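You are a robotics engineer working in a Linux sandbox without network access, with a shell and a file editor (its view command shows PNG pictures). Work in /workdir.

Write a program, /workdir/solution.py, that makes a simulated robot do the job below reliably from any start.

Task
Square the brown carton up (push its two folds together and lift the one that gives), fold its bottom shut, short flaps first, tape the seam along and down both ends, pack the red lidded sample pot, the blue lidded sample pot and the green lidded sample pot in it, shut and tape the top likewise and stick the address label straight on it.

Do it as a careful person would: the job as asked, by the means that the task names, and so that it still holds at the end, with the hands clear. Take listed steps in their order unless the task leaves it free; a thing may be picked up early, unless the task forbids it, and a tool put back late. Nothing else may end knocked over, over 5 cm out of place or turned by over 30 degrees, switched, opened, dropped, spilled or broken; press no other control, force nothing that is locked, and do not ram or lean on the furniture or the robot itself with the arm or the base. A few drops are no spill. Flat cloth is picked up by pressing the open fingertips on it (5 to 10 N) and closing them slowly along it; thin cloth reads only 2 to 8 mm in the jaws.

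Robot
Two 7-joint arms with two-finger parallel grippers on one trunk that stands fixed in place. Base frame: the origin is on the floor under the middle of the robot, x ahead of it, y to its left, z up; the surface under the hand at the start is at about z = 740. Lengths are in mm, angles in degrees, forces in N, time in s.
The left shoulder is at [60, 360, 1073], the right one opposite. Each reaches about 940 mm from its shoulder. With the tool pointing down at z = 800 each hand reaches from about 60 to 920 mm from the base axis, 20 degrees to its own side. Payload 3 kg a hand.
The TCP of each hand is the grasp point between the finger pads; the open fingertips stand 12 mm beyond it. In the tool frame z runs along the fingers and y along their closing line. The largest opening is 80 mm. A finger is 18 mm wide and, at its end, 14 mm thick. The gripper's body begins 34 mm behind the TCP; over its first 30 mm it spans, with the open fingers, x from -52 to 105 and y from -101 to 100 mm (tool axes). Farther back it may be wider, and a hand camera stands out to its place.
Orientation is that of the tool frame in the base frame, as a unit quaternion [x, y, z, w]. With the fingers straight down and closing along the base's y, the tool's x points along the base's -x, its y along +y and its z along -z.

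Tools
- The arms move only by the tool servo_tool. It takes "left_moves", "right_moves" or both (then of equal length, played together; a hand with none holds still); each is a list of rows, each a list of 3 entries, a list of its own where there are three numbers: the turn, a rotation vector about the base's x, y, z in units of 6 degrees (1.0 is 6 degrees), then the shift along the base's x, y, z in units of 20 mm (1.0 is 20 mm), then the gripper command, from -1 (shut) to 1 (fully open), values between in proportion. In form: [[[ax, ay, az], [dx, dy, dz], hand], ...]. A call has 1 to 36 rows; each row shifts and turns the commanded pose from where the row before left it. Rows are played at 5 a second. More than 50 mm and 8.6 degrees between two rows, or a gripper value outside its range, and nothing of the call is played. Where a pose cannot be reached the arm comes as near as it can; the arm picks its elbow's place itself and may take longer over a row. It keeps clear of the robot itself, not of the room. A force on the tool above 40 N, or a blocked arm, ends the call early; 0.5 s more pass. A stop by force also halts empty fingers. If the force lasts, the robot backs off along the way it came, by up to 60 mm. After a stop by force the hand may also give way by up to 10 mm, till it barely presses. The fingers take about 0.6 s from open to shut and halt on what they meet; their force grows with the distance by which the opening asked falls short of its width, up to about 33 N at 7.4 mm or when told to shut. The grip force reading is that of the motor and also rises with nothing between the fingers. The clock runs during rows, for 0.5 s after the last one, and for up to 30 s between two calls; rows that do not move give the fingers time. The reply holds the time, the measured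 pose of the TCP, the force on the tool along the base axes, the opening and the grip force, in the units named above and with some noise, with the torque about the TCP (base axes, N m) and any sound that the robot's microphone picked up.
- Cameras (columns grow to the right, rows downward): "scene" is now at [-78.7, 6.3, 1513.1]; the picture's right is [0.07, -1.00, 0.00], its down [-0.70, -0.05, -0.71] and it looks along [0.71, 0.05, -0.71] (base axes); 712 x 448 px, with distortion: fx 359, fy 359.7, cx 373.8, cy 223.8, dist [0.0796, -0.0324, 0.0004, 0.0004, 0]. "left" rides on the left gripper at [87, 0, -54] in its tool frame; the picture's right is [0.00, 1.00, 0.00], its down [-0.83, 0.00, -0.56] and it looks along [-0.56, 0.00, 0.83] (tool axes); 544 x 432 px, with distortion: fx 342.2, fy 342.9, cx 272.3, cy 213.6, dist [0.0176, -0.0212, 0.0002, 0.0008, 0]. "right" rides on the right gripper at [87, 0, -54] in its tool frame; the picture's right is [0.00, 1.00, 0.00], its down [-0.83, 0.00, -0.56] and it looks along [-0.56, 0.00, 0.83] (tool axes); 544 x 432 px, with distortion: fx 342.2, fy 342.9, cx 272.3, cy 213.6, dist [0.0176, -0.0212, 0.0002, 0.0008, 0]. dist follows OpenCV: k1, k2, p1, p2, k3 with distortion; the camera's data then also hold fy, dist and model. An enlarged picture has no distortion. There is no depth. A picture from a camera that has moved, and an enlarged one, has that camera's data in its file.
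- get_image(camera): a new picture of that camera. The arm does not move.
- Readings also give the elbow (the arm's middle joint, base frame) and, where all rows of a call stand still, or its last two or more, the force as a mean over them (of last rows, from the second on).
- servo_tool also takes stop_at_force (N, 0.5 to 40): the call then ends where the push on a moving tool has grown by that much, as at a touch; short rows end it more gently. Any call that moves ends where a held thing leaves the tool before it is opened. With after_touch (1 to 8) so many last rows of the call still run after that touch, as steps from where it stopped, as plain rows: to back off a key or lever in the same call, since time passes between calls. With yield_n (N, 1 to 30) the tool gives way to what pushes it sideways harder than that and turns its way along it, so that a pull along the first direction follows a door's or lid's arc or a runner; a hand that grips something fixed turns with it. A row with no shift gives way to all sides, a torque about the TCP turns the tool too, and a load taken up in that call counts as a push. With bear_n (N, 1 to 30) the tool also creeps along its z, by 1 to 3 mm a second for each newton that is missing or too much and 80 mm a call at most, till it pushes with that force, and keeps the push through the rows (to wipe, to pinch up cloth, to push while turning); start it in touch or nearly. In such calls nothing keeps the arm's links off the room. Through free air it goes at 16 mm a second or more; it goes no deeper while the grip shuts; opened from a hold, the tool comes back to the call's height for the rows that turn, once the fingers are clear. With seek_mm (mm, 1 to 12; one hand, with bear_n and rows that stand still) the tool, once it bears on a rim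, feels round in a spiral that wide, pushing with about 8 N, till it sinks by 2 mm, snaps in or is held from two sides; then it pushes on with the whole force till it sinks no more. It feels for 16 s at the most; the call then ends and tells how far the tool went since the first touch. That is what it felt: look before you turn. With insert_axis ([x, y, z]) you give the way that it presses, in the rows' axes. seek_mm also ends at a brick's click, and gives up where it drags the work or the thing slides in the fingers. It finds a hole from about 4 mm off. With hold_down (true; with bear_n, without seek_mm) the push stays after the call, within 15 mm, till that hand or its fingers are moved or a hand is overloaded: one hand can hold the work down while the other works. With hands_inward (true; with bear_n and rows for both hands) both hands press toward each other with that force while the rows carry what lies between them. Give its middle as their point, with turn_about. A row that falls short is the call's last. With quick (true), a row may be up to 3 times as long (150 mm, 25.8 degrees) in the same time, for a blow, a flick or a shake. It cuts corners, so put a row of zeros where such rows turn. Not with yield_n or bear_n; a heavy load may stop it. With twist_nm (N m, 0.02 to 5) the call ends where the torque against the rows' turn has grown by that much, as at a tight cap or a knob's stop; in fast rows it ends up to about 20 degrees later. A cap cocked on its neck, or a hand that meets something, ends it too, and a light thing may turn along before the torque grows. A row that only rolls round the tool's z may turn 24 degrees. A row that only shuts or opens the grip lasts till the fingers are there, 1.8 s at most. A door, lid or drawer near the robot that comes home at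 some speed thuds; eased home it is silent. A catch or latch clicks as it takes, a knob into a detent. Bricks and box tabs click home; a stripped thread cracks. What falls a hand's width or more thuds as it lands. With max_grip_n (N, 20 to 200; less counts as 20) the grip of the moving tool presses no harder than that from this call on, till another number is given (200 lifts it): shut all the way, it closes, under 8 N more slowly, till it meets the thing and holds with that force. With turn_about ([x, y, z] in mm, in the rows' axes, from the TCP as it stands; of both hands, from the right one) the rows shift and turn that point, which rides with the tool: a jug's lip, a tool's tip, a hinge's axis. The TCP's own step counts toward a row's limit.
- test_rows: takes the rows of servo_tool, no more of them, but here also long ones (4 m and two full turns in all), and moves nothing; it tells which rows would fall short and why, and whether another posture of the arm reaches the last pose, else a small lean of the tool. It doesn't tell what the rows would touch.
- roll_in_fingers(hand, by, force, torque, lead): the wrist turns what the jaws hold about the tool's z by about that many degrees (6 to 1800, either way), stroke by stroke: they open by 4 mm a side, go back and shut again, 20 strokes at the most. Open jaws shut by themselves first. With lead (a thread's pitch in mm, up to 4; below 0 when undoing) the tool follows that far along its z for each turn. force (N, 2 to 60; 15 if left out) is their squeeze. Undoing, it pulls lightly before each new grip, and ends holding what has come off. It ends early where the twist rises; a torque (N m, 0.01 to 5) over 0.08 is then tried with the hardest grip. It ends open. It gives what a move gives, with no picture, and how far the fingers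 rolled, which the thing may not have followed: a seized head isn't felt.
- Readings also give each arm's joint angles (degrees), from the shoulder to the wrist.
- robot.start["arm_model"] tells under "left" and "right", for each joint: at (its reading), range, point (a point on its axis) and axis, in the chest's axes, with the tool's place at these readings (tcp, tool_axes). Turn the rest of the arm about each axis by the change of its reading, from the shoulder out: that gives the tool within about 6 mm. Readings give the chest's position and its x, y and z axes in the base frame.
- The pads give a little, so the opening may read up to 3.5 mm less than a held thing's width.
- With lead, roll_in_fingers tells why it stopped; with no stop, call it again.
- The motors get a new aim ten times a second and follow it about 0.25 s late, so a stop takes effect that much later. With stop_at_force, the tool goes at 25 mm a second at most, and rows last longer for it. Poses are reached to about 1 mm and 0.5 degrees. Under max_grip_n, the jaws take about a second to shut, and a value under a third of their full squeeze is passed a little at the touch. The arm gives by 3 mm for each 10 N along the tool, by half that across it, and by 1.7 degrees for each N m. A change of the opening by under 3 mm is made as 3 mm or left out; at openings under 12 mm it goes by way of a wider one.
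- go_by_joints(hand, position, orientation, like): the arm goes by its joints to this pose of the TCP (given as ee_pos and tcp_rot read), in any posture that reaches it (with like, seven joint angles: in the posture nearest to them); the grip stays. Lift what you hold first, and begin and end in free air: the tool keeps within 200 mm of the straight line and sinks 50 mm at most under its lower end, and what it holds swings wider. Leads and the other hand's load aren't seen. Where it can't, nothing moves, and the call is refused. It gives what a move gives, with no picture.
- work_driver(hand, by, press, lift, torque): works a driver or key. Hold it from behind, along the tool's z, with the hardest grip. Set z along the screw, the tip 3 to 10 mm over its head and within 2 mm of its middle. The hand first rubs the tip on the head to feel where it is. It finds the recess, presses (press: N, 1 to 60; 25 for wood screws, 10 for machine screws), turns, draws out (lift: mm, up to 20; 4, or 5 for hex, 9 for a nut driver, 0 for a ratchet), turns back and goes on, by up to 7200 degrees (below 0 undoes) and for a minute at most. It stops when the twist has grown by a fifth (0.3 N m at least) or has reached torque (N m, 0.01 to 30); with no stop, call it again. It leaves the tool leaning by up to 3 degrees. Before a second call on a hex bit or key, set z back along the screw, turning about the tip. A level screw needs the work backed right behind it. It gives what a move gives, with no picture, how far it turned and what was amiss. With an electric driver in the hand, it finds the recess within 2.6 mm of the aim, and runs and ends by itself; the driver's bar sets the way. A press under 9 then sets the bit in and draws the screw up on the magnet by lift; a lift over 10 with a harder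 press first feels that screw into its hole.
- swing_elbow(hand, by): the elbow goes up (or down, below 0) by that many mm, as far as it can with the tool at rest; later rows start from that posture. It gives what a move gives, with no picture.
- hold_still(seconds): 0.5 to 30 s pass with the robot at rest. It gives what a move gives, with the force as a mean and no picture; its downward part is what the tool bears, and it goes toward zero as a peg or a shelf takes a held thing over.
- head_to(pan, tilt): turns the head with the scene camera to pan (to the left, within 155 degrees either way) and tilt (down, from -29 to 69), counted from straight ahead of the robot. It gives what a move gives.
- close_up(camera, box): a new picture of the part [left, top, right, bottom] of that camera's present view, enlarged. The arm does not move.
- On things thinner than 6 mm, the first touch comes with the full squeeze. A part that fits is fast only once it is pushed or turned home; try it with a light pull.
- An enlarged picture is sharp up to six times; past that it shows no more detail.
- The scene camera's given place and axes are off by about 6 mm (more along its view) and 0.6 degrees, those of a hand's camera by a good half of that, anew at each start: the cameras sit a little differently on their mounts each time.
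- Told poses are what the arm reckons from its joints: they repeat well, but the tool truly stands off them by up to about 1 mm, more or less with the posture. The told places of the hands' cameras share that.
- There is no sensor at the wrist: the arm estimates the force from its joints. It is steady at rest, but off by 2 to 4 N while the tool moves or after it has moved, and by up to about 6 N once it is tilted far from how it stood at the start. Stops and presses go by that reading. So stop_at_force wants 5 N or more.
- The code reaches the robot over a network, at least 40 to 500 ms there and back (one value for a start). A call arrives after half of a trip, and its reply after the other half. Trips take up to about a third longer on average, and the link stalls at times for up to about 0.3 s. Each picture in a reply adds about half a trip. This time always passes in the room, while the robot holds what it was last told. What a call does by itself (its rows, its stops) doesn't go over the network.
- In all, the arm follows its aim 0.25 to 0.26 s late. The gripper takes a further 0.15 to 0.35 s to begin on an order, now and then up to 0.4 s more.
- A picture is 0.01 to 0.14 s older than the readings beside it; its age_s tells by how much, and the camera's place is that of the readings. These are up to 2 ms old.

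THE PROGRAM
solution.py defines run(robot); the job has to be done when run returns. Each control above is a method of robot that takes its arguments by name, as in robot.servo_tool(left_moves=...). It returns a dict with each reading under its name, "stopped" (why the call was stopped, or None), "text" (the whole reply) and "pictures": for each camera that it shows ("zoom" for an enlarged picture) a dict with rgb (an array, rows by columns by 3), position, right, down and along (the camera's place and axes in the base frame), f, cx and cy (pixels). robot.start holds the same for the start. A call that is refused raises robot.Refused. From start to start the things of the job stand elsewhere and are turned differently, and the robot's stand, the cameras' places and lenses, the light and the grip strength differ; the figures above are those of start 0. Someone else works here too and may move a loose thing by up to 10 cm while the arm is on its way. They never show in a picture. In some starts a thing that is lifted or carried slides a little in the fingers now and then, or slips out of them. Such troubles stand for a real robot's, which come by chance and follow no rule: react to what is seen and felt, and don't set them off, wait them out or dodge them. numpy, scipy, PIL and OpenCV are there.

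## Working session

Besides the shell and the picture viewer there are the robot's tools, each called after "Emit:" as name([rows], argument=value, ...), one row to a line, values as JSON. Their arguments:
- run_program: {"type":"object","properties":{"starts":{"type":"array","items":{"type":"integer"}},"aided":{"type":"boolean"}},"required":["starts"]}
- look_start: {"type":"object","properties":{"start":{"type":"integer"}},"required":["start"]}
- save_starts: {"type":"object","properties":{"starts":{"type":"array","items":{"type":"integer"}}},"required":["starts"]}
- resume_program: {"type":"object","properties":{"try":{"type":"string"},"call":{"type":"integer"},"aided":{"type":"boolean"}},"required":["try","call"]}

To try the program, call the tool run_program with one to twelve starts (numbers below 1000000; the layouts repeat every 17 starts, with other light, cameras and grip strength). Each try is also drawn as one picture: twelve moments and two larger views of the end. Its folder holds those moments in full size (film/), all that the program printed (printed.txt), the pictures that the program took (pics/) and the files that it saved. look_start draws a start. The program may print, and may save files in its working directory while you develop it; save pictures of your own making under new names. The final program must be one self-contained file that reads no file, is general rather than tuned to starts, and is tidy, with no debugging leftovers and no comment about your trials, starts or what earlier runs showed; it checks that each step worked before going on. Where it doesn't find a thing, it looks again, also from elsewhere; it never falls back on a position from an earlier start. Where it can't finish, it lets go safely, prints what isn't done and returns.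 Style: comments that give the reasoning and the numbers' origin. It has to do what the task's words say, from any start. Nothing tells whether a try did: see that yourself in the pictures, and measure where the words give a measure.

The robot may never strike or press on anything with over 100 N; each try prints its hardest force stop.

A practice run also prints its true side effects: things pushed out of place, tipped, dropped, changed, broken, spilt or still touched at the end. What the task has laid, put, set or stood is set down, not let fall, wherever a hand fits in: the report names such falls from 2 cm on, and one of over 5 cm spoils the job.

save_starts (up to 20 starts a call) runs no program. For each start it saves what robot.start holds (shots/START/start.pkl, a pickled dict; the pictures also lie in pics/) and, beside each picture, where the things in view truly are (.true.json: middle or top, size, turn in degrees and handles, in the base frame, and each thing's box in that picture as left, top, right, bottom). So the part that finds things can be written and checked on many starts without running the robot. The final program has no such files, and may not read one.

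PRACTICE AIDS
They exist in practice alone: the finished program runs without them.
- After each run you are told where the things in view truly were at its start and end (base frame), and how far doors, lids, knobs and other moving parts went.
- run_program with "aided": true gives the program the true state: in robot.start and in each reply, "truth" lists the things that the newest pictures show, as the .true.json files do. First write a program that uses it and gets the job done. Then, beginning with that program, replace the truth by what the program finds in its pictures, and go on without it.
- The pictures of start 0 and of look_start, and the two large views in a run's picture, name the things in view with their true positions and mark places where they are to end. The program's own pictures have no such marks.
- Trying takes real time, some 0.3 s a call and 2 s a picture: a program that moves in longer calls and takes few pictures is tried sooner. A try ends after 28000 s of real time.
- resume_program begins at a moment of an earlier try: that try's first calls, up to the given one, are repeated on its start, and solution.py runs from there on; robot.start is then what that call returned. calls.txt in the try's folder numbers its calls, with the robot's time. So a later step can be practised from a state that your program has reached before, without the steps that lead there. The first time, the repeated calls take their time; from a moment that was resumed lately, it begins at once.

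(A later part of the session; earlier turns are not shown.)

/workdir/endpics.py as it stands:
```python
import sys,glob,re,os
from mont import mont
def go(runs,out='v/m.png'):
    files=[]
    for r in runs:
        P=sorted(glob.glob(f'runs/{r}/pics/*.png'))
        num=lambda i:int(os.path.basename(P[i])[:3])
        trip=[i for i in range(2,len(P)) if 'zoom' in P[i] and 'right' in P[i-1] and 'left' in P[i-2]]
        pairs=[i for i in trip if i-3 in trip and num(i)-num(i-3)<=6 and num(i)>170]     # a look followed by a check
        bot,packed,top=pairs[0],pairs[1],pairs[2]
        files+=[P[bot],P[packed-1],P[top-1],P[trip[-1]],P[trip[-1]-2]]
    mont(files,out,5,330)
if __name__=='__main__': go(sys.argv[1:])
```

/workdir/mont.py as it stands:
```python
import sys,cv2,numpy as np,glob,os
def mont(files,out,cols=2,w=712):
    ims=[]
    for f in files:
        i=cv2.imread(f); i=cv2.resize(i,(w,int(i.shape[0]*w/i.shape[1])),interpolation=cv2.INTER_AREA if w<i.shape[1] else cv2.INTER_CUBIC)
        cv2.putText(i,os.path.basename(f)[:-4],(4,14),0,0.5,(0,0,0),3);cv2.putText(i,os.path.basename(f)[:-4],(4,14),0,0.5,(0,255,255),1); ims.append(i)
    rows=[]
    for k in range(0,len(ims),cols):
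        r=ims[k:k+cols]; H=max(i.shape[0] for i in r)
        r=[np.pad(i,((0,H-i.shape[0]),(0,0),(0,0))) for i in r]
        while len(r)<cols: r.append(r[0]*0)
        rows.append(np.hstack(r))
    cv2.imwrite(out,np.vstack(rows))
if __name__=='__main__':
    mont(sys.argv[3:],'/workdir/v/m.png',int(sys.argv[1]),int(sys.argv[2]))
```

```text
truly, at the start (base frame, mm): brown carton middle [705.0, 62.0, 742.0], turned -96.0 degrees; red lidded sample pot middle [589.0, -216.0, 770.0], turned -93.0 degrees; brown carton inside top [656.0, 66.0, 813.0], turned -96.0 degrees; blue lidded sample pot middle [669.0, -221.0, 770.0], turned -93.0 degrees; green lidded sample pot middle [749.0, -225.0, 770.0], turned -93.0 degrees; address label middle [675.0, 279.0, 823.0], turned -78.0 degrees; label feeder middle [707.0, 286.0, 785.0], turned -78.0 degrees; label board middle [691.0, 282.0, 744.0], turned -78.0 degrees; brown carton left bottom flap middle [621.0, 100.0, 748.0], turned to 0.0 degrees (shut 90.0, open 0.0); brown carton left wall middle [708.0, 92.0, 748.0], turned to 2.0 degrees (shut 90.0, open 0.0); brown carton front bottom flap middle [614.0, 70.0, 742.0], turned to 0.0 degrees (shut 90.0, open 0.0); brown carton left top flap middle [795.0, 83.0, 748.0], turned to 0.0 degrees (shut 90.0, open 0.0); red tape gun middle [700.0, -347.0, 777.0], turned -3.0 degrees; brown carton right bottom flap middle [602.0, -99.0, 744.0], turned to -0.0 degrees (shut 90.0, open 0.0); brown carton front top flap middle [796.0, 53.0, 742.0], turned to 0.0 degrees (shut 90.0, open 0.0); brown carton back bottom flap middle [601.0, -69.0, 751.0], turned to 0.0 degrees (shut 90.0, open 0.0)
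truly, at the end (base frame, mm): brown carton middle [656.0, -66.0, 797.0], turned 175.0 degrees; address label middle [660.0, 34.0, 855.0], turned -95.0 degrees; label feeder middle [707.0, 286.0, 785.0], turned -78.0 degrees; red tape gun middle [696.0, -341.0, 777.0], turned -4.0 degrees; sample board middle [709.0, -308.0, 744.0], turned -93.0 degrees; label board middle [691.0, 282.0, 744.0], turned -78.0 degrees; brown carton front top flap middle [659.0, -31.0, 853.0], turned to 90.2 degrees (shut 90.0, open 0.0); brown carton right top flap middle [593.0, 12.0, 849.0], turned to 89.9 degrees (shut 90.0, open 0.0); brown carton back top flap middle [659.0, 42.0, 853.0], turned to 90.3 degrees (shut 90.0, open 0.0); brown carton back wall middle [661.0, 77.0, 797.0], turned to 92.8 degrees (shut 90.0, open 0.0); brown carton left top flap middle [725.0, -1.0, 849.0], turned to 89.9 degrees (shut 90.0, open 0.0); brown carton right wall middle [557.0, 14.0, 797.0], turned to 87.2 degrees (shut 90.0, open 0.0)
truly, parts that move: brown carton left bottom flap turns from 90 (shut) to 0 (open) degrees: 0 at the start, 0 to 172 on the way, 89.7 at the end; brown carton left wall turns from 90 (shut) to 0 (open) degrees: 2 at the start, 2 to 135 on the way, 87.2 at the end; brown carton front bottom flap turns from 90 (shut) to 0 (open) degrees: 0 at the start, -0.4 to 90.4 on the way, 90 at the end; brown carton left top flap turns from 90 (shut) to 0 (open) degrees: 0 at the start, -107.9 to 136.4 on the way, 89.9 at the end; brown carton right bottom flap turns from 90 (shut) to 0 (open) degrees: -0 at the start, -0 to 172 on the way, 89.7 at the end; brown carton front top flap turns from 90 (shut) to 0 (open) degrees: 0 at the start, -122.7 to 90.3 on the way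, 90.2 at the end; brown carton back bottom flap turns from 90 (shut) to 0 (open) degrees: 0 at the start, 0 to 90.4 on the way, 90 at the end; brown carton right wall turns from 90 (shut) to 0 (open) degrees: 2 at the start, 2 to 135 on the way, 87.2 at the end
The tape lies within 1 mm of the seam.
The tape lies within 0 mm of the seam.
The label lies 0 degrees off the line of the carton.
Done.

start 165: the program ran to its end; ended at 970 s after 374 calls; force stops 0; side effects: none; picture: runs/160_start165/film.png
truly, at the start (base frame, mm): brown carton middle [693.0, 78.0, 742.0], turned -85.0 degrees; red lidded sample pot middle [580.0, -227.0, 770.0], turned -88.0 degrees; brown carton inside top [643.0, 73.0, 813.0], turned -85.0 degrees; blue lidded sample pot middle [660.0, -224.0, 770.0], turned -88.0 degrees; green lidded sample pot middle [739.0, -222.0, 770.0], turned -88.0 degrees; address label middle [728.0, 318.0, 823.0], turned -111.0 degrees; brown carton right bottom flap middle [621.0, -99.0, 744.0], turned to -0.0 degrees (shut 90.0, open 0.0); brown carton back bottom flap middle [614.0, -70.0, 751.0], turned to 0.0 degrees (shut 90.0, open 0.0); red tape gun middle [701.0, -348.0, 777.0], turned 2.0 degrees; sample board middle [708.0, -308.0, 744.0], turned -88.0 degrees; brown carton back wall middle [705.0, -62.0, 751.0], turned to 178.0 degrees (shut 90.0, open 0.0); brown carton left bottom flap middle [603.0, 100.0, 748.0], turned to 0.0 degrees (shut 90.0, open 0.0); brown carton back top flap middle [796.0, -54.0, 751.0], turned to 0.0 degrees (shut 90.0, open 0.0); brown carton front bottom flap middle [602.0, 70.0, 742.0], turned to 0.0 degrees (shut 90.0, open 0.0); brown carton left wall middle [690.0, 108.0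, 748.0], turned to 2.0 degrees (shut 90.0, open 0.0); label feeder middle [758.0, 306.0, 785.0], turned -111.0 degrees
truly, at the end (base frame, mm): brown carton middle [658.0, -78.0, 797.0], turned 177.0 degrees; address label middle [658.0, 23.0, 855.0], turned -93.0 degrees; red tape gun middle [692.0, -350.0, 778.0], turned 2.0 degrees; label feeder middle [759.0, 306.0, 785.0], turned -111.0 degrees; sample board middle [708.0, -308.0, 745.0], turned -88.0 degrees; brown carton front top flap middle [660.0, -42.0, 853.0], turned to 90.2 degrees (shut 90.0, open 0.0); label board middle [744.0, 311.0, 744.0], turned -111.0 degrees; brown carton right top flap middle [593.0, 0.0, 849.0], turned to 89.9 degrees (shut 90.0, open 0.0); brown carton left top flap middle [725.0, -11.0, 849.0], turned to 89.9 degrees (shut 90.0, open 0.0); brown carton back top flap middle [658.0, 31.0, 853.0], turned to 90.2 degrees (shut 90.0, open 0.0); brown carton back wall middle [660.0, 66.0, 797.0], turned to 92.8 degrees (shut 90.0, open 0.0); brown carton right wall middle [557.0, 0.0, 797.0], turned to 87.2 degrees (shut 90.0, open 0.0)
truly, parts that move: brown carton right bottom flap turns from 90 (shut) to 0 (open) degrees: -0 at the start, -0 to 172 on the way, 89.7 at the end; brown carton back bottom flap turns from 90 (shut) to 0 (open) degrees: 0 at the start, 0 to 90.4 on the way, 90 at the end; brown carton back wall turns from 90 (shut) to 0 (open) degrees: 178 at the start, 45 to 178 on the way, 92.8 at the end; brown carton left bottom flap turns from 90 (shut) to 0 (open) degrees: 0 at the start, 0 to 172 on the way, 89.7 at the end; brown carton back top flap turns from 90 (shut) to 0 (open) degrees: 0 at the start, -123.8 to 90.4 on the way, 90.2 at the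 end; brown carton front bottom flap turns from 90 (shut) to 0 (open) degrees: 0 at the start, -0.2 to 90.4 on the way, 90 at the end; brown carton left wall turns from 90 (shut) to 0 (open) degrees: 2 at the start, 2 to 135 on the way, 87.2 at the end; brown carton right wall turns from 90 (shut) to 0 (open) degrees: 2 at the start, 2 to 135 on the way, 87.2 at the end
The tape lies within 1 mm of the seam.
The tape lies within 0 mm of the seam.
The label lies 0 degrees off the line of the carton.
Done.

start 166: the program ran to its end; ended at 982 s after 373 calls; force stops 0; side effects: none; picture: runs/160_start166/film.png
truly, at the start (base frame, mm): brown carton middle [675.0, 62.0, 742.0], turned -95.0 degrees; red lidded sample pot middle [572.0, -240.0, 770.0], turned -89.0 degrees; brown carton inside top [625.0, 66.0, 813.0], turned -95.0 degrees; blue lidded sample pot middle [652.0, -238.0, 770.0], turned -89.0 degrees; green lidded sample pot middle [732.0, -237.0, 770.0], turned -89.0 degrees; address label middle [715.0, 286.0, 823.0], turned -66.0 degrees; red tape gun middle [692.0, -362.0, 777.0], turned 1.0 degrees; brown carton left bottom flap middle [590.0, 99.0, 748.0], turned to 0.0 degrees (shut 90.0, open 0.0); sample board middle [698.0, -322.0, 744.0], turned -89.0 degrees; label feeder middle [745.0, 300.0, 785.0], turned -66.0 degrees; brown carton front bottom flap middle [584.0, 69.0, 742.0], turned to 0.0 degrees (shut 90.0, open 0.0); brown carton left wall middle [677.0, 92.0, 748.0], turned to 2.0 degrees (shut 90.0, open 0.0); label board middle [730.0, 293.0, 744.0], turned -66.0 degrees; brown carton right wall middle [661.0, -108.0, 744.0], turned to 2.0 degrees (shut 90.0, open 0.0); brown carton right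 bottom flap middle [574.0, -100.0, 744.0], turned to -0.0 degrees (shut 90.0, open 0.0); brown carton back wall middle [663.0, -77.0, 751.0], turned to 178.0 degrees (shut 90.0, open 0.0)
truly, at the end (base frame, mm): brown carton middle [659.0, -91.0, 797.0], turned 178.0 degrees; address label middle [656.0, 9.0, 855.0], turned -93.0 degrees; red tape gun middle [691.0, -365.0, 777.0], turned 0.0 degrees; label feeder middle [745.0, 300.0, 785.0], turned -65.0 degrees; sample board middle [697.0, -324.0, 744.0], turned -89.0 degrees; brown carton front top flap middle [660.0, -55.0, 853.0], turned to 90.2 degrees (shut 90.0, open 0.0); label board middle [731.0, 293.0, 744.0], turned -65.0 degrees; brown carton right top flap middle [592.0, -15.0, 849.0], turned to 89.9 degrees (shut 90.0, open 0.0); brown carton left top flap middle [725.0, -23.0, 849.0], turned to 89.9 degrees (shut 90.0, open 0.0); brown carton right wall middle [557.0, -15.0, 797.0], turned to 87.2 degrees (shut 90.0, open 0.0); brown carton back top flap middle [657.0, 17.0, 853.0], turned to 90.2 degrees (shut 90.0, open 0.0); brown carton back wall middle [658.0, 53.0, 797.0], turned to 92.8 degrees (shut 90.0, open 0.0)
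truly, parts that move: brown carton left bottom flap turns from 90 (shut) to 0 (open) degrees: 0 at the start, 0 to 172 on the way, 89.7 at the end; brown carton front bottom flap turns from 90 (shut) to 0 (open) degrees: 0 at the start, -0.1 to 90.4 on the way, 90 at the end; brown carton left wall turns from 90 (shut) to 0 (open) degrees: 2 at the start, 2 to 135 on the way, 87.2 at the end; brown carton right wall turns from 90 (shut) to 0 (open) degrees: 2 at the start, 2 to 135 on the way, 87.2 at the end; brown carton right bottom flap turns from 90 (shut) to 0 (open) degrees: -0 at the start, -0 to 172 on the way, 89.7 at the end; brown carton back wall turns from 90 (shut) to 0 (open) degrees: 178 at the start, 45 to 178 on the way, 92.8 at the end; brown carton back bottom flap turns from 90 (shut) to 0 (open) degrees: 0 at the start, 0 to 90.4 on the way, 90 at the end; brown carton right top flap turns from 90 (shut) to 0 (open) degrees: -0 at the start, -108.2 to 136.6 on the way, 89.9 at the end
The tape lies within 0 mm of the seam.
The tape lies within 1 mm of the seam.
The label lies 0 degrees off the line of the carton.
Done.

start 167: the program ran to its end; ended at 866 s after 381 calls; force stops 0; side effects: none; picture: runs/160_start167/film.png
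truly, at the start (base frame, mm): brown carton middle [697.0, 70.0, 742.0], turned -97.0 degrees; red lidded sample pot middle [572.0, -253.0, 769.0], turned -90.0 degrees; brown carton inside top [648.0, 76.0, 813.0], turned -97.0 degrees; blue lidded sample pot middle [652.0, -253.0, 769.0], turned -90.0 degrees; green lidded sample pot middle [732.0, -254.0, 769.0], turned -90.0 degrees; address label middle [706.0, 328.0, 823.0], turned -80.0 degrees; brown carton left bottom flap middle [615.0, 111.0, 748.0], turned to 0.0 degrees (shut 90.0, open 0.0); brown carton front bottom flap middle [607.0, 81.0, 742.0], turned to 0.0 degrees (shut 90.0, open 0.0); brown carton left wall middle [701.0, 100.0, 748.0], turned to 2.0 degrees (shut 90.0, open 0.0); brown carton back bottom flap middle [589.0, -58.0, 751.0], turned to 0.0 degrees (shut 90.0, open 0.0); red tape gun middle [690.0, -378.0, 777.0], turned 0.0 degrees; sample board middle [697.0, -339.0, 744.0], turned -90.0 degrees; label feeder middle [738.0, 334.0, 785.0], turned -80.0 degrees; brown carton right bottom flap middle [589.0, -88.0, 744.0], turned to -0.0 degrees (shut 90.0, open 0.0); label board middle [723.0, 331.0, 744.0], turned -80.0 degrees; brown carton right wall middle [676.0, -99.0, 744.0], turned to 2.0 degrees (shut 90.0, open 0.0)
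truly, at the end (base frame, mm): brown carton middle [662.0, -103.0, 797.0], turned 179.0 degrees; address label middle [655.0, 1.0, 855.0], turned -91.0 degrees; red tape gun middle [680.0, -371.0, 777.0], turned -1.0 degrees; label feeder middle [738.0, 333.0, 785.0], turned -80.0 degrees; brown carton front top flap middle [663.0, -67.0, 853.0], turned to 90.2 degrees (shut 90.0, open 0.0); sample board middle [696.0, -338.0, 744.0], turned -90.0 degrees; label board middle [723.0, 331.0, 744.0], turned -80.0 degrees; brown carton right top flap middle [594.0, -28.0, 849.0], turned to 89.9 degrees (shut 90.0, open 0.0); brown carton left top flap middle [726.0, -33.0, 849.0], turned to 89.9 degrees (shut 90.0, open 0.0); brown carton right wall middle [558.0, -29.0, 797.0], turned to 87.2 degrees (shut 90.0, open 0.0); brown carton back top flap middle [657.0, 5.0, 853.0], turned to 90.2 degrees (shut 90.0, open 0.0)
truly, parts that move: brown carton left bottom flap turns from 90 (shut) to 0 (open) degrees: 0 at the start, 0 to 172 on the way, 89.7 at the end; brown carton front bottom flap turns from 90 (shut) to 0 (open) degrees: 0 at the start, 0 to 90.4 on the way, 90 at the end; brown carton left wall turns from 90 (shut) to 0 (open) degrees: 2 at the start, 2 to 135 on the way, 87.2 at the end; brown carton back bottom flap turns from 90 (shut) to 0 (open) degrees: 0 at the start, 0 to 90.4 on the way, 90 at the end; brown carton right bottom flap turns from 90 (shut) to 0 (open) degrees: -0 at the start, -0 to 172 on the way, 89.7 at the end; brown carton right wall turns from 90 (shut) to 0 (open) degrees: 2 at the start, 2 to 135 on the way, 87.2 at the end; brown carton back wall turns from 90 (shut) to 0 (open) degrees: 178 at the start, 45 to 178 on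 the way, 92.7 at the end; brown carton right top flap turns from 90 (shut) to 0 (open) degrees: -0 at the start, -110.6 to 140.6 on the way, 89.9 at the end
The tape lies within 0 mm of the seam.
The tape lies within 1 mm of the seam.
The label lies 0 degrees off the line of the carton.
Done.

start 168: the program ran to its end; ended at 963 s after 374 calls; force stops 0; side effects: none; picture: runs/160_start168/film.png
truly, at the start (base frame, mm): brown carton middle [735.0, 50.0, 742.0], turned -86.0 degrees; red lidded sample pot middle [574.0, -250.0, 770.0], turned -85.0 degrees; brown carton inside top [686.0, 46.0, 813.0], turned -86.0 degrees; blue lidded sample pot middle [654.0, -243.0, 770.0], turned -85.0 degrees; green lidded sample pot middle [734.0, -236.0, 770.0], turned -85.0 degrees; address label middle [646.0, 283.0, 823.0], turned -94.0 degrees; label feeder middle [679.0, 281.0, 785.0], turned -94.0 degrees; label board middle [663.0, 282.0, 744.0], turned -94.0 degrees; brown carton left bottom flap middle [646.0, 73.0, 748.0], turned to 0.0 degrees (shut 90.0, open 0.0); brown carton left wall middle [733.0, 80.0, 748.0], turned to 2.0 degrees (shut 90.0, open 0.0); brown carton front bottom flap middle [644.0, 43.0, 742.0], turned to 0.0 degrees (shut 90.0, open 0.0); brown carton left top flap middle [820.0, 86.0, 748.0], turned to 0.0 degrees (shut 90.0, open 0.0); brown carton front top flap middle [827.0, 56.0, 742.0], turned to 0.0 degrees (shut 90.0, open 0.0); brown carton back bottom flap middle [654.0, -96.0, 751.0], turned to 0.0 degrees (shut 90.0, open 0.0); brown carton right bottom flap middle [660.0, -126.0, 744.0], turned to -0.0 degrees (shut 90.0, open 0.0); brown carton back wall middle [745.0, -90.0, 751.0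], turned to 178.0 degrees (shut 90.0, open 0.0)
truly, at the end (base frame, mm): brown carton middle [661.0, -99.0, 797.0], turned 177.0 degrees; address label middle [662.0, 2.0, 855.0], turned -93.0 degrees; label feeder middle [679.0, 281.0, 785.0], turned -94.0 degrees; red tape gun middle [687.0, -367.0, 777.0], turned 4.0 degrees; label board middle [663.0, 282.0, 744.0], turned -94.0 degrees; brown carton front top flap middle [662.0, -64.0, 853.0], turned to 90.2 degrees (shut 90.0, open 0.0); sample board middle [706.0, -324.0, 744.0], turned -85.0 degrees; brown carton right top flap middle [594.0, -23.0, 849.0], turned to 89.9 degrees (shut 90.0, open 0.0); brown carton left top flap middle [727.0, -32.0, 849.0], turned to 89.9 degrees (shut 90.0, open 0.0); brown carton right wall middle [559.0, -23.0, 797.0], turned to 87.3 degrees (shut 90.0, open 0.0); brown carton back top flap middle [659.0, 9.0, 853.0], turned to 90.2 degrees (shut 90.0, open 0.0)
truly, parts that move: brown carton left bottom flap turns from 90 (shut) to 0 (open) degrees: 0 at the start, 0 to 172 on the way, 89.7 at the end; brown carton left wall turns from 90 (shut) to 0 (open) degrees: 2 at the start, 2 to 135 on the way, 87.3 at the end; brown carton front bottom flap turns from 90 (shut) to 0 (open) degrees: 0 at the start, -0.3 to 90.4 on the way, 90 at the end; brown carton left top flap turns from 90 (shut) to 0 (open) degrees: 0 at the start, -104.9 to 137.6 on the way, 89.9 at the end; brown carton front top flap turns from 90 (shut) to 0 (open) degrees: 0 at the start, -122.2 to 90.3 on the way, 90.2 at the end; brown carton back bottom flap turns from 90 (shut) to 0 (open) degrees: 0 at the start, 0 to 90.4 on the way, 90 at the end; brown carton right bottom flap turns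 from 90 (shut) to 0 (open) degrees: -0 at the start, -0 to 172 on the way, 89.7 at the end; brown carton back wall turns from 90 (shut) to 0 (open) degrees: 178 at the start, 45 to 178 on the way, 92.7 at the end
The tape lies within 0 mm of the seam.
The tape lies within 1 mm of the seam.
The label lies 0 degrees off the line of the carton.
Done.

start 169: the program ran to its end; ended at 854 s after 373 calls; force stops 0; side effects: none; picture: runs/160_start169/film.png
truly, at the start (base frame, mm): brown carton middle [692.0, 73.0, 742.0], turned -87.0 degrees; red lidded sample pot middle [574.0, -241.0, 770.0], turned -90.0 degrees; brown carton inside top [643.0, 70.0, 813.0], turned -87.0 degrees; blue lidded sample pot middle [654.0, -241.0, 770.0], turned -90.0 degrees; green lidded sample pot middle [734.0, -240.0, 770.0], turned -90.0 degrees; address label middle [684.0, 306.0, 823.0], turned -100.0 degrees; red tape gun middle [693.0, -365.0, 777.0], turned 0.0 degrees; sample board middle [700.0, -325.0, 744.0], turned -90.0 degrees; brown carton right bottom flap middle [614.0, -101.0, 744.0], turned to -0.0 degrees (shut 90.0, open 0.0); brown carton right wall middle [701.0, -97.0, 744.0], turned to 2.0 degrees (shut 90.0, open 0.0); brown carton back bottom flap middle [608.0, -71.0, 751.0], turned to 0.0 degrees (shut 90.0, open 0.0); label feeder middle [717.0, 300.0, 785.0], turned -100.0 degrees; brown carton back wall middle [699.0, -67.0, 751.0], turned to 178.0 degrees (shut 90.0, open 0.0); brown carton right top flap middle [788.0, -93.0, 744.0], turned to -0.0 degrees (shut 90.0, open 0.0); brown carton left wall middle [691.0, 103.0, 748.0], turned to 2.0 degrees (shut 90.0, open 0.0); label board middle [701.0, 303.0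, 744.0], turned -100.0 degrees
truly, at the end (base frame, mm): brown carton middle [660.0, -92.0, 797.0], turned 177.0 degrees; address label middle [661.0, 10.0, 855.0], turned -93.0 degrees; red tape gun middle [682.0, -366.0, 777.0], turned 0.0 degrees; label feeder middle [716.0, 300.0, 785.0], turned -100.0 degrees; sample board middle [700.0, -325.0, 744.0], turned -90.0 degrees; brown carton front top flap middle [662.0, -56.0, 853.0], turned to 90.2 degrees (shut 90.0, open 0.0); label board middle [700.0, 303.0, 744.0], turned -100.0 degrees; brown carton right top flap middle [594.0, -16.0, 849.0], turned to 89.9 degrees (shut 90.0, open 0.0); brown carton left top flap middle [726.0, -25.0, 849.0], turned to 89.9 degrees (shut 90.0, open 0.0); brown carton right wall middle [558.0, -15.0, 797.0], turned to 87.3 degrees (shut 90.0, open 0.0); brown carton back top flap middle [658.0, 16.0, 853.0], turned to 90.3 degrees (shut 90.0, open 0.0); brown carton back wall middle [660.0, 52.0, 797.0], turned to 92.7 degrees (shut 90.0, open 0.0)
truly, parts that move: brown carton right bottom flap turns from 90 (shut) to 0 (open) degrees: -0 at the start, -0 to 172 on the way, 89.7 at the end; brown carton right wall turns from 90 (shut) to 0 (open) degrees: 2 at the start, 2 to 135 on the way, 87.3 at the end; brown carton back bottom flap turns from 90 (shut) to 0 (open) degrees: 0 at the start, 0 to 90.4 on the way, 90 at the end; brown carton back wall turns from 90 (shut) to 0 (open) degrees: 178 at the start, 45 to 178 on the way, 92.7 at the end; brown carton right top flap turns from 90 (shut) to 0 (open) degrees: -0 at the start, -111.3 to 139.9 on the way, 89.9 at the end; brown carton left wall turns from 90 (shut) to 0 (open) degrees: 2 at the start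, 2 to 135 on the way, 87.3 at the end; brown carton left bottom flap turns from 90 (shut) to 0 (open) degrees: 0 at the start, 0 to 172 on the way, 89.7 at the end; brown carton front bottom flap turns from 90 (shut) to 0 (open) degrees: 0 at the start, 0 to 90.3 on the way, 90 at the end
The tape lies within 0 mm of the seam.
The tape lies within 0 mm of the seam.
The label lies 0 degrees off the line of the carton.
Done.

start 170: the program ran to its end; ended at 893 s after 371 calls; force stops 0; side effects: none; picture: runs/160_start170/film.png
truly, at the start (base frame, mm): brown carton middle [676.0, 52.0, 742.0], turned -86.0 degrees; red lidded sample pot middle [581.0, -239.0, 770.0], turned -89.0 degrees; brown carton inside top [626.0, 49.0, 813.0], turned -86.0 degrees; blue lidded sample pot middle [661.0, -238.0, 770.0], turned -89.0 degrees; green lidded sample pot middle [741.0, -236.0, 770.0], turned -89.0 degrees; address label middle [678.0, 265.0, 823.0], turned -79.0 degrees; brown carton left bottom flap middle [587.0, 77.0, 748.0], turned to 0.0 degrees (shut 90.0, open 0.0); brown carton front bottom flap middle [585.0, 46.0, 742.0], turned to 0.0 degrees (shut 90.0, open 0.0); brown carton left wall middle [674.0, 82.0, 748.0], turned to 2.0 degrees (shut 90.0, open 0.0); red tape gun middle [701.0, -362.0, 777.0], turned 1.0 degrees; label feeder middle [711.0, 271.0, 785.0], turned -79.0 degrees; sample board middle [708.0, -322.0, 745.0], turned -89.0 degrees; label board middle [695.0, 268.0, 744.0], turned -79.0 degrees; brown carton back bottom flap middle [594.0, -93.0, 751.0], turned to 0.0 degrees (shut 90.0, open 0.0); brown carton left top flap middle [761.0, 88.0, 748.0], turned to 0.0 degrees (shut 90.0, open 0.0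); brown carton right bottom flap middle [600.0, -123.0, 744.0], turned to -0.0 degrees (shut 90.0, open 0.0)
truly, at the end (base frame, mm): brown carton middle [661.0, -91.0, 797.0], turned 179.0 degrees; address label middle [656.0, 13.0, 855.0], turned -91.0 degrees; red tape gun middle [698.0, -360.0, 777.0], turned 1.0 degrees; label feeder middle [711.0, 271.0, 785.0], turned -79.0 degrees; sample board middle [708.0, -322.0, 744.0], turned -89.0 degrees; brown carton front top flap middle [661.0, -55.0, 853.0], turned to 90.2 degrees (shut 90.0, open 0.0); label board middle [695.0, 268.0, 744.0], turned -79.0 degrees; brown carton right top flap middle [592.0, -16.0, 849.0], turned to 89.9 degrees (shut 90.0, open 0.0); brown carton left top flap middle [725.0, -21.0, 849.0], turned to 89.9 degrees (shut 90.0, open 0.0); brown carton right wall middle [557.0, -17.0, 797.0], turned to 87.2 degrees (shut 90.0, open 0.0); brown carton back top flap middle [656.0, 17.0, 853.0], turned to 90.2 degrees (shut 90.0, open 0.0); brown carton back wall middle [656.0, 53.0, 797.0], turned to 92.8 degrees (shut 90.0, open 0.0)
truly, parts that move: brown carton left bottom flap turns from 90 (shut) to 0 (open) degrees: 0 at the start, 0 to 172 on the way, 89.7 at the end; brown carton front bottom flap turns from 90 (shut) to 0 (open) degrees: 0 at the start, -0.1 to 90.4 on the way, 90 at the end; brown carton left wall turns from 90 (shut) to 0 (open) degrees: 2 at the start, 2 to 135 on the way, 87.2 at the end; brown carton back bottom flap turns from 90 (shut) to 0 (open) degrees: 0 at the start, 0 to 90.4 on the way, 90 at the end; brown carton left top flap turns from 90 (shut) to 0 (open) degrees: 0 at the start, -109.2 to 135.7 on the way, 89.9 at the end; brown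 carton right bottom flap turns from 90 (shut) to 0 (open) degrees: -0 at the start, -0 to 172 on the way, 89.7 at the end; brown carton right wall turns from 90 (shut) to 0 (open) degrees: 2 at the start, 2 to 135 on the way, 87.2 at the end; brown carton back wall turns from 90 (shut) to 0 (open) degrees: 178 at the start, 45 to 178 on the way, 92.8 at the end
The tape lies within 0 mm of the seam.
The tape lies within 1 mm of the seam.
The label lies 0 degrees off the line of the carton.
Done.

start 171: the program ran to its end; ended at 929 s after 382 calls; force stops 0; side effects: none; picture: runs/160_start171/film.png
truly, at the start (base frame, mm): brown carton middle [714.0, 65.0, 742.0], turned -94.0 degrees; red lidded sample pot middle [594.0, -214.0, 770.0], turned -96.0 degrees; brown carton inside top [665.0, 68.0, 813.0], turned -94.0 degrees; blue lidded sample pot middle [673.0, -222.0, 770.0], turned -96.0 degrees; green lidded sample pot middle [752.0, -230.0, 770.0], turned -96.0 degrees; address label middle [689.0, 310.0, 823.0], turned -83.0 degrees; brown carton left bottom flap middle [629.0, 101.0, 748.0], turned to 0.0 degrees (shut 90.0, open 0.0); label feeder middle [722.0, 314.0, 785.0], turned -83.0 degrees; brown carton front bottom flap middle [623.0, 71.0, 742.0], turned to 0.0 degrees (shut 90.0, open 0.0); label board middle [706.0, 312.0, 744.0], turned -83.0 degrees; brown carton left wall middle [716.0, 95.0, 748.0], turned to 2.0 degrees (shut 90.0, open 0.0); red tape gun middle [698.0, -350.0, 777.0], turned -6.0 degrees; brown carton left top flap middle [803.0, 89.0, 748.0], turned to 0.0 degrees (shut 90.0, open 0.0); sample board middle [709.0, -311.0, 744.0], turned -96.0 degrees; brown carton back bottom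 flap middle [613.0, -68.0, 751.0], turned to 0.0 degrees (shut 90.0, open 0.0); brown carton front top flap middle [805.0, 58.0, 742.0], turned to 0.0 degrees (shut 90.0, open 0.0)
truly, at the end (base frame, mm): brown carton middle [657.0, -61.0, 797.0], turned 175.0 degrees; address label middle [659.0, 42.0, 855.0], turned -95.0 degrees; red tape gun middle [695.0, -349.0, 777.0], turned -6.0 degrees; label feeder middle [723.0, 315.0, 785.0], turned -82.0 degrees; sample board middle [710.0, -312.0, 745.0], turned -96.0 degrees; label board middle [707.0, 312.0, 744.0], turned -82.0 degrees; brown carton front top flap middle [660.0, -25.0, 853.0], turned to 90.2 degrees (shut 90.0, open 0.0); brown carton back top flap middle [659.0, 48.0, 853.0], turned to 90.2 degrees (shut 90.0, open 0.0); brown carton right top flap middle [594.0, 18.0, 849.0], turned to 89.9 degrees (shut 90.0, open 0.0); brown carton back wall middle [662.0, 83.0, 797.0], turned to 92.8 degrees (shut 90.0, open 0.0); brown carton left top flap middle [725.0, 5.0, 849.0], turned to 89.9 degrees (shut 90.0, open 0.0)
truly, parts that move: brown carton left bottom flap turns from 90 (shut) to 0 (open) degrees: 0 at the start, 0 to 172 on the way, 89.7 at the end; brown carton front bottom flap turns from 90 (shut) to 0 (open) degrees: 0 at the start, -0.3 to 90.4 on the way, 90 at the end; brown carton left wall turns from 90 (shut) to 0 (open) degrees: 2 at the start, 2 to 135 on the way, 87.2 at the end; brown carton left top flap turns from 90 (shut) to 0 (open) degrees: 0 at the start, -106.5 to 136.7 on the way, 89.9 at the end; brown carton back bottom flap turns from 90 (shut) to 0 (open) degrees: 0 at the start, 0 to 90.4 on the way, 90 at the end; brown carton front top flap turns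 from 90 (shut) to 0 (open) degrees: 0 at the start, -124.4 to 90.3 on the way, 90.2 at the end; brown carton right bottom flap turns from 90 (shut) to 0 (open) degrees: -0 at the start, -0 to 172 on the way, 89.7 at the end; brown carton right wall turns from 90 (shut) to 0 (open) degrees: 2 at the start, 2 to 135 on the way, 87.2 at the end
The tape lies within 1 mm of the seam.
The tape lies within 0 mm of the seam.
The label lies 0 degrees off the line of the carton.
Done.
```

```bash
cd /workdir && python3 endpics.py 160_start159 160_start162 160_start163 160_start164 160_start165 160_start166 && cp v/m.png v/m1.png && python3 endpics.py 160_start167 160_start168 160_start169 160_start170 160_start171 && cp v/m.png v/m2.png
```

```text
(no output)
```

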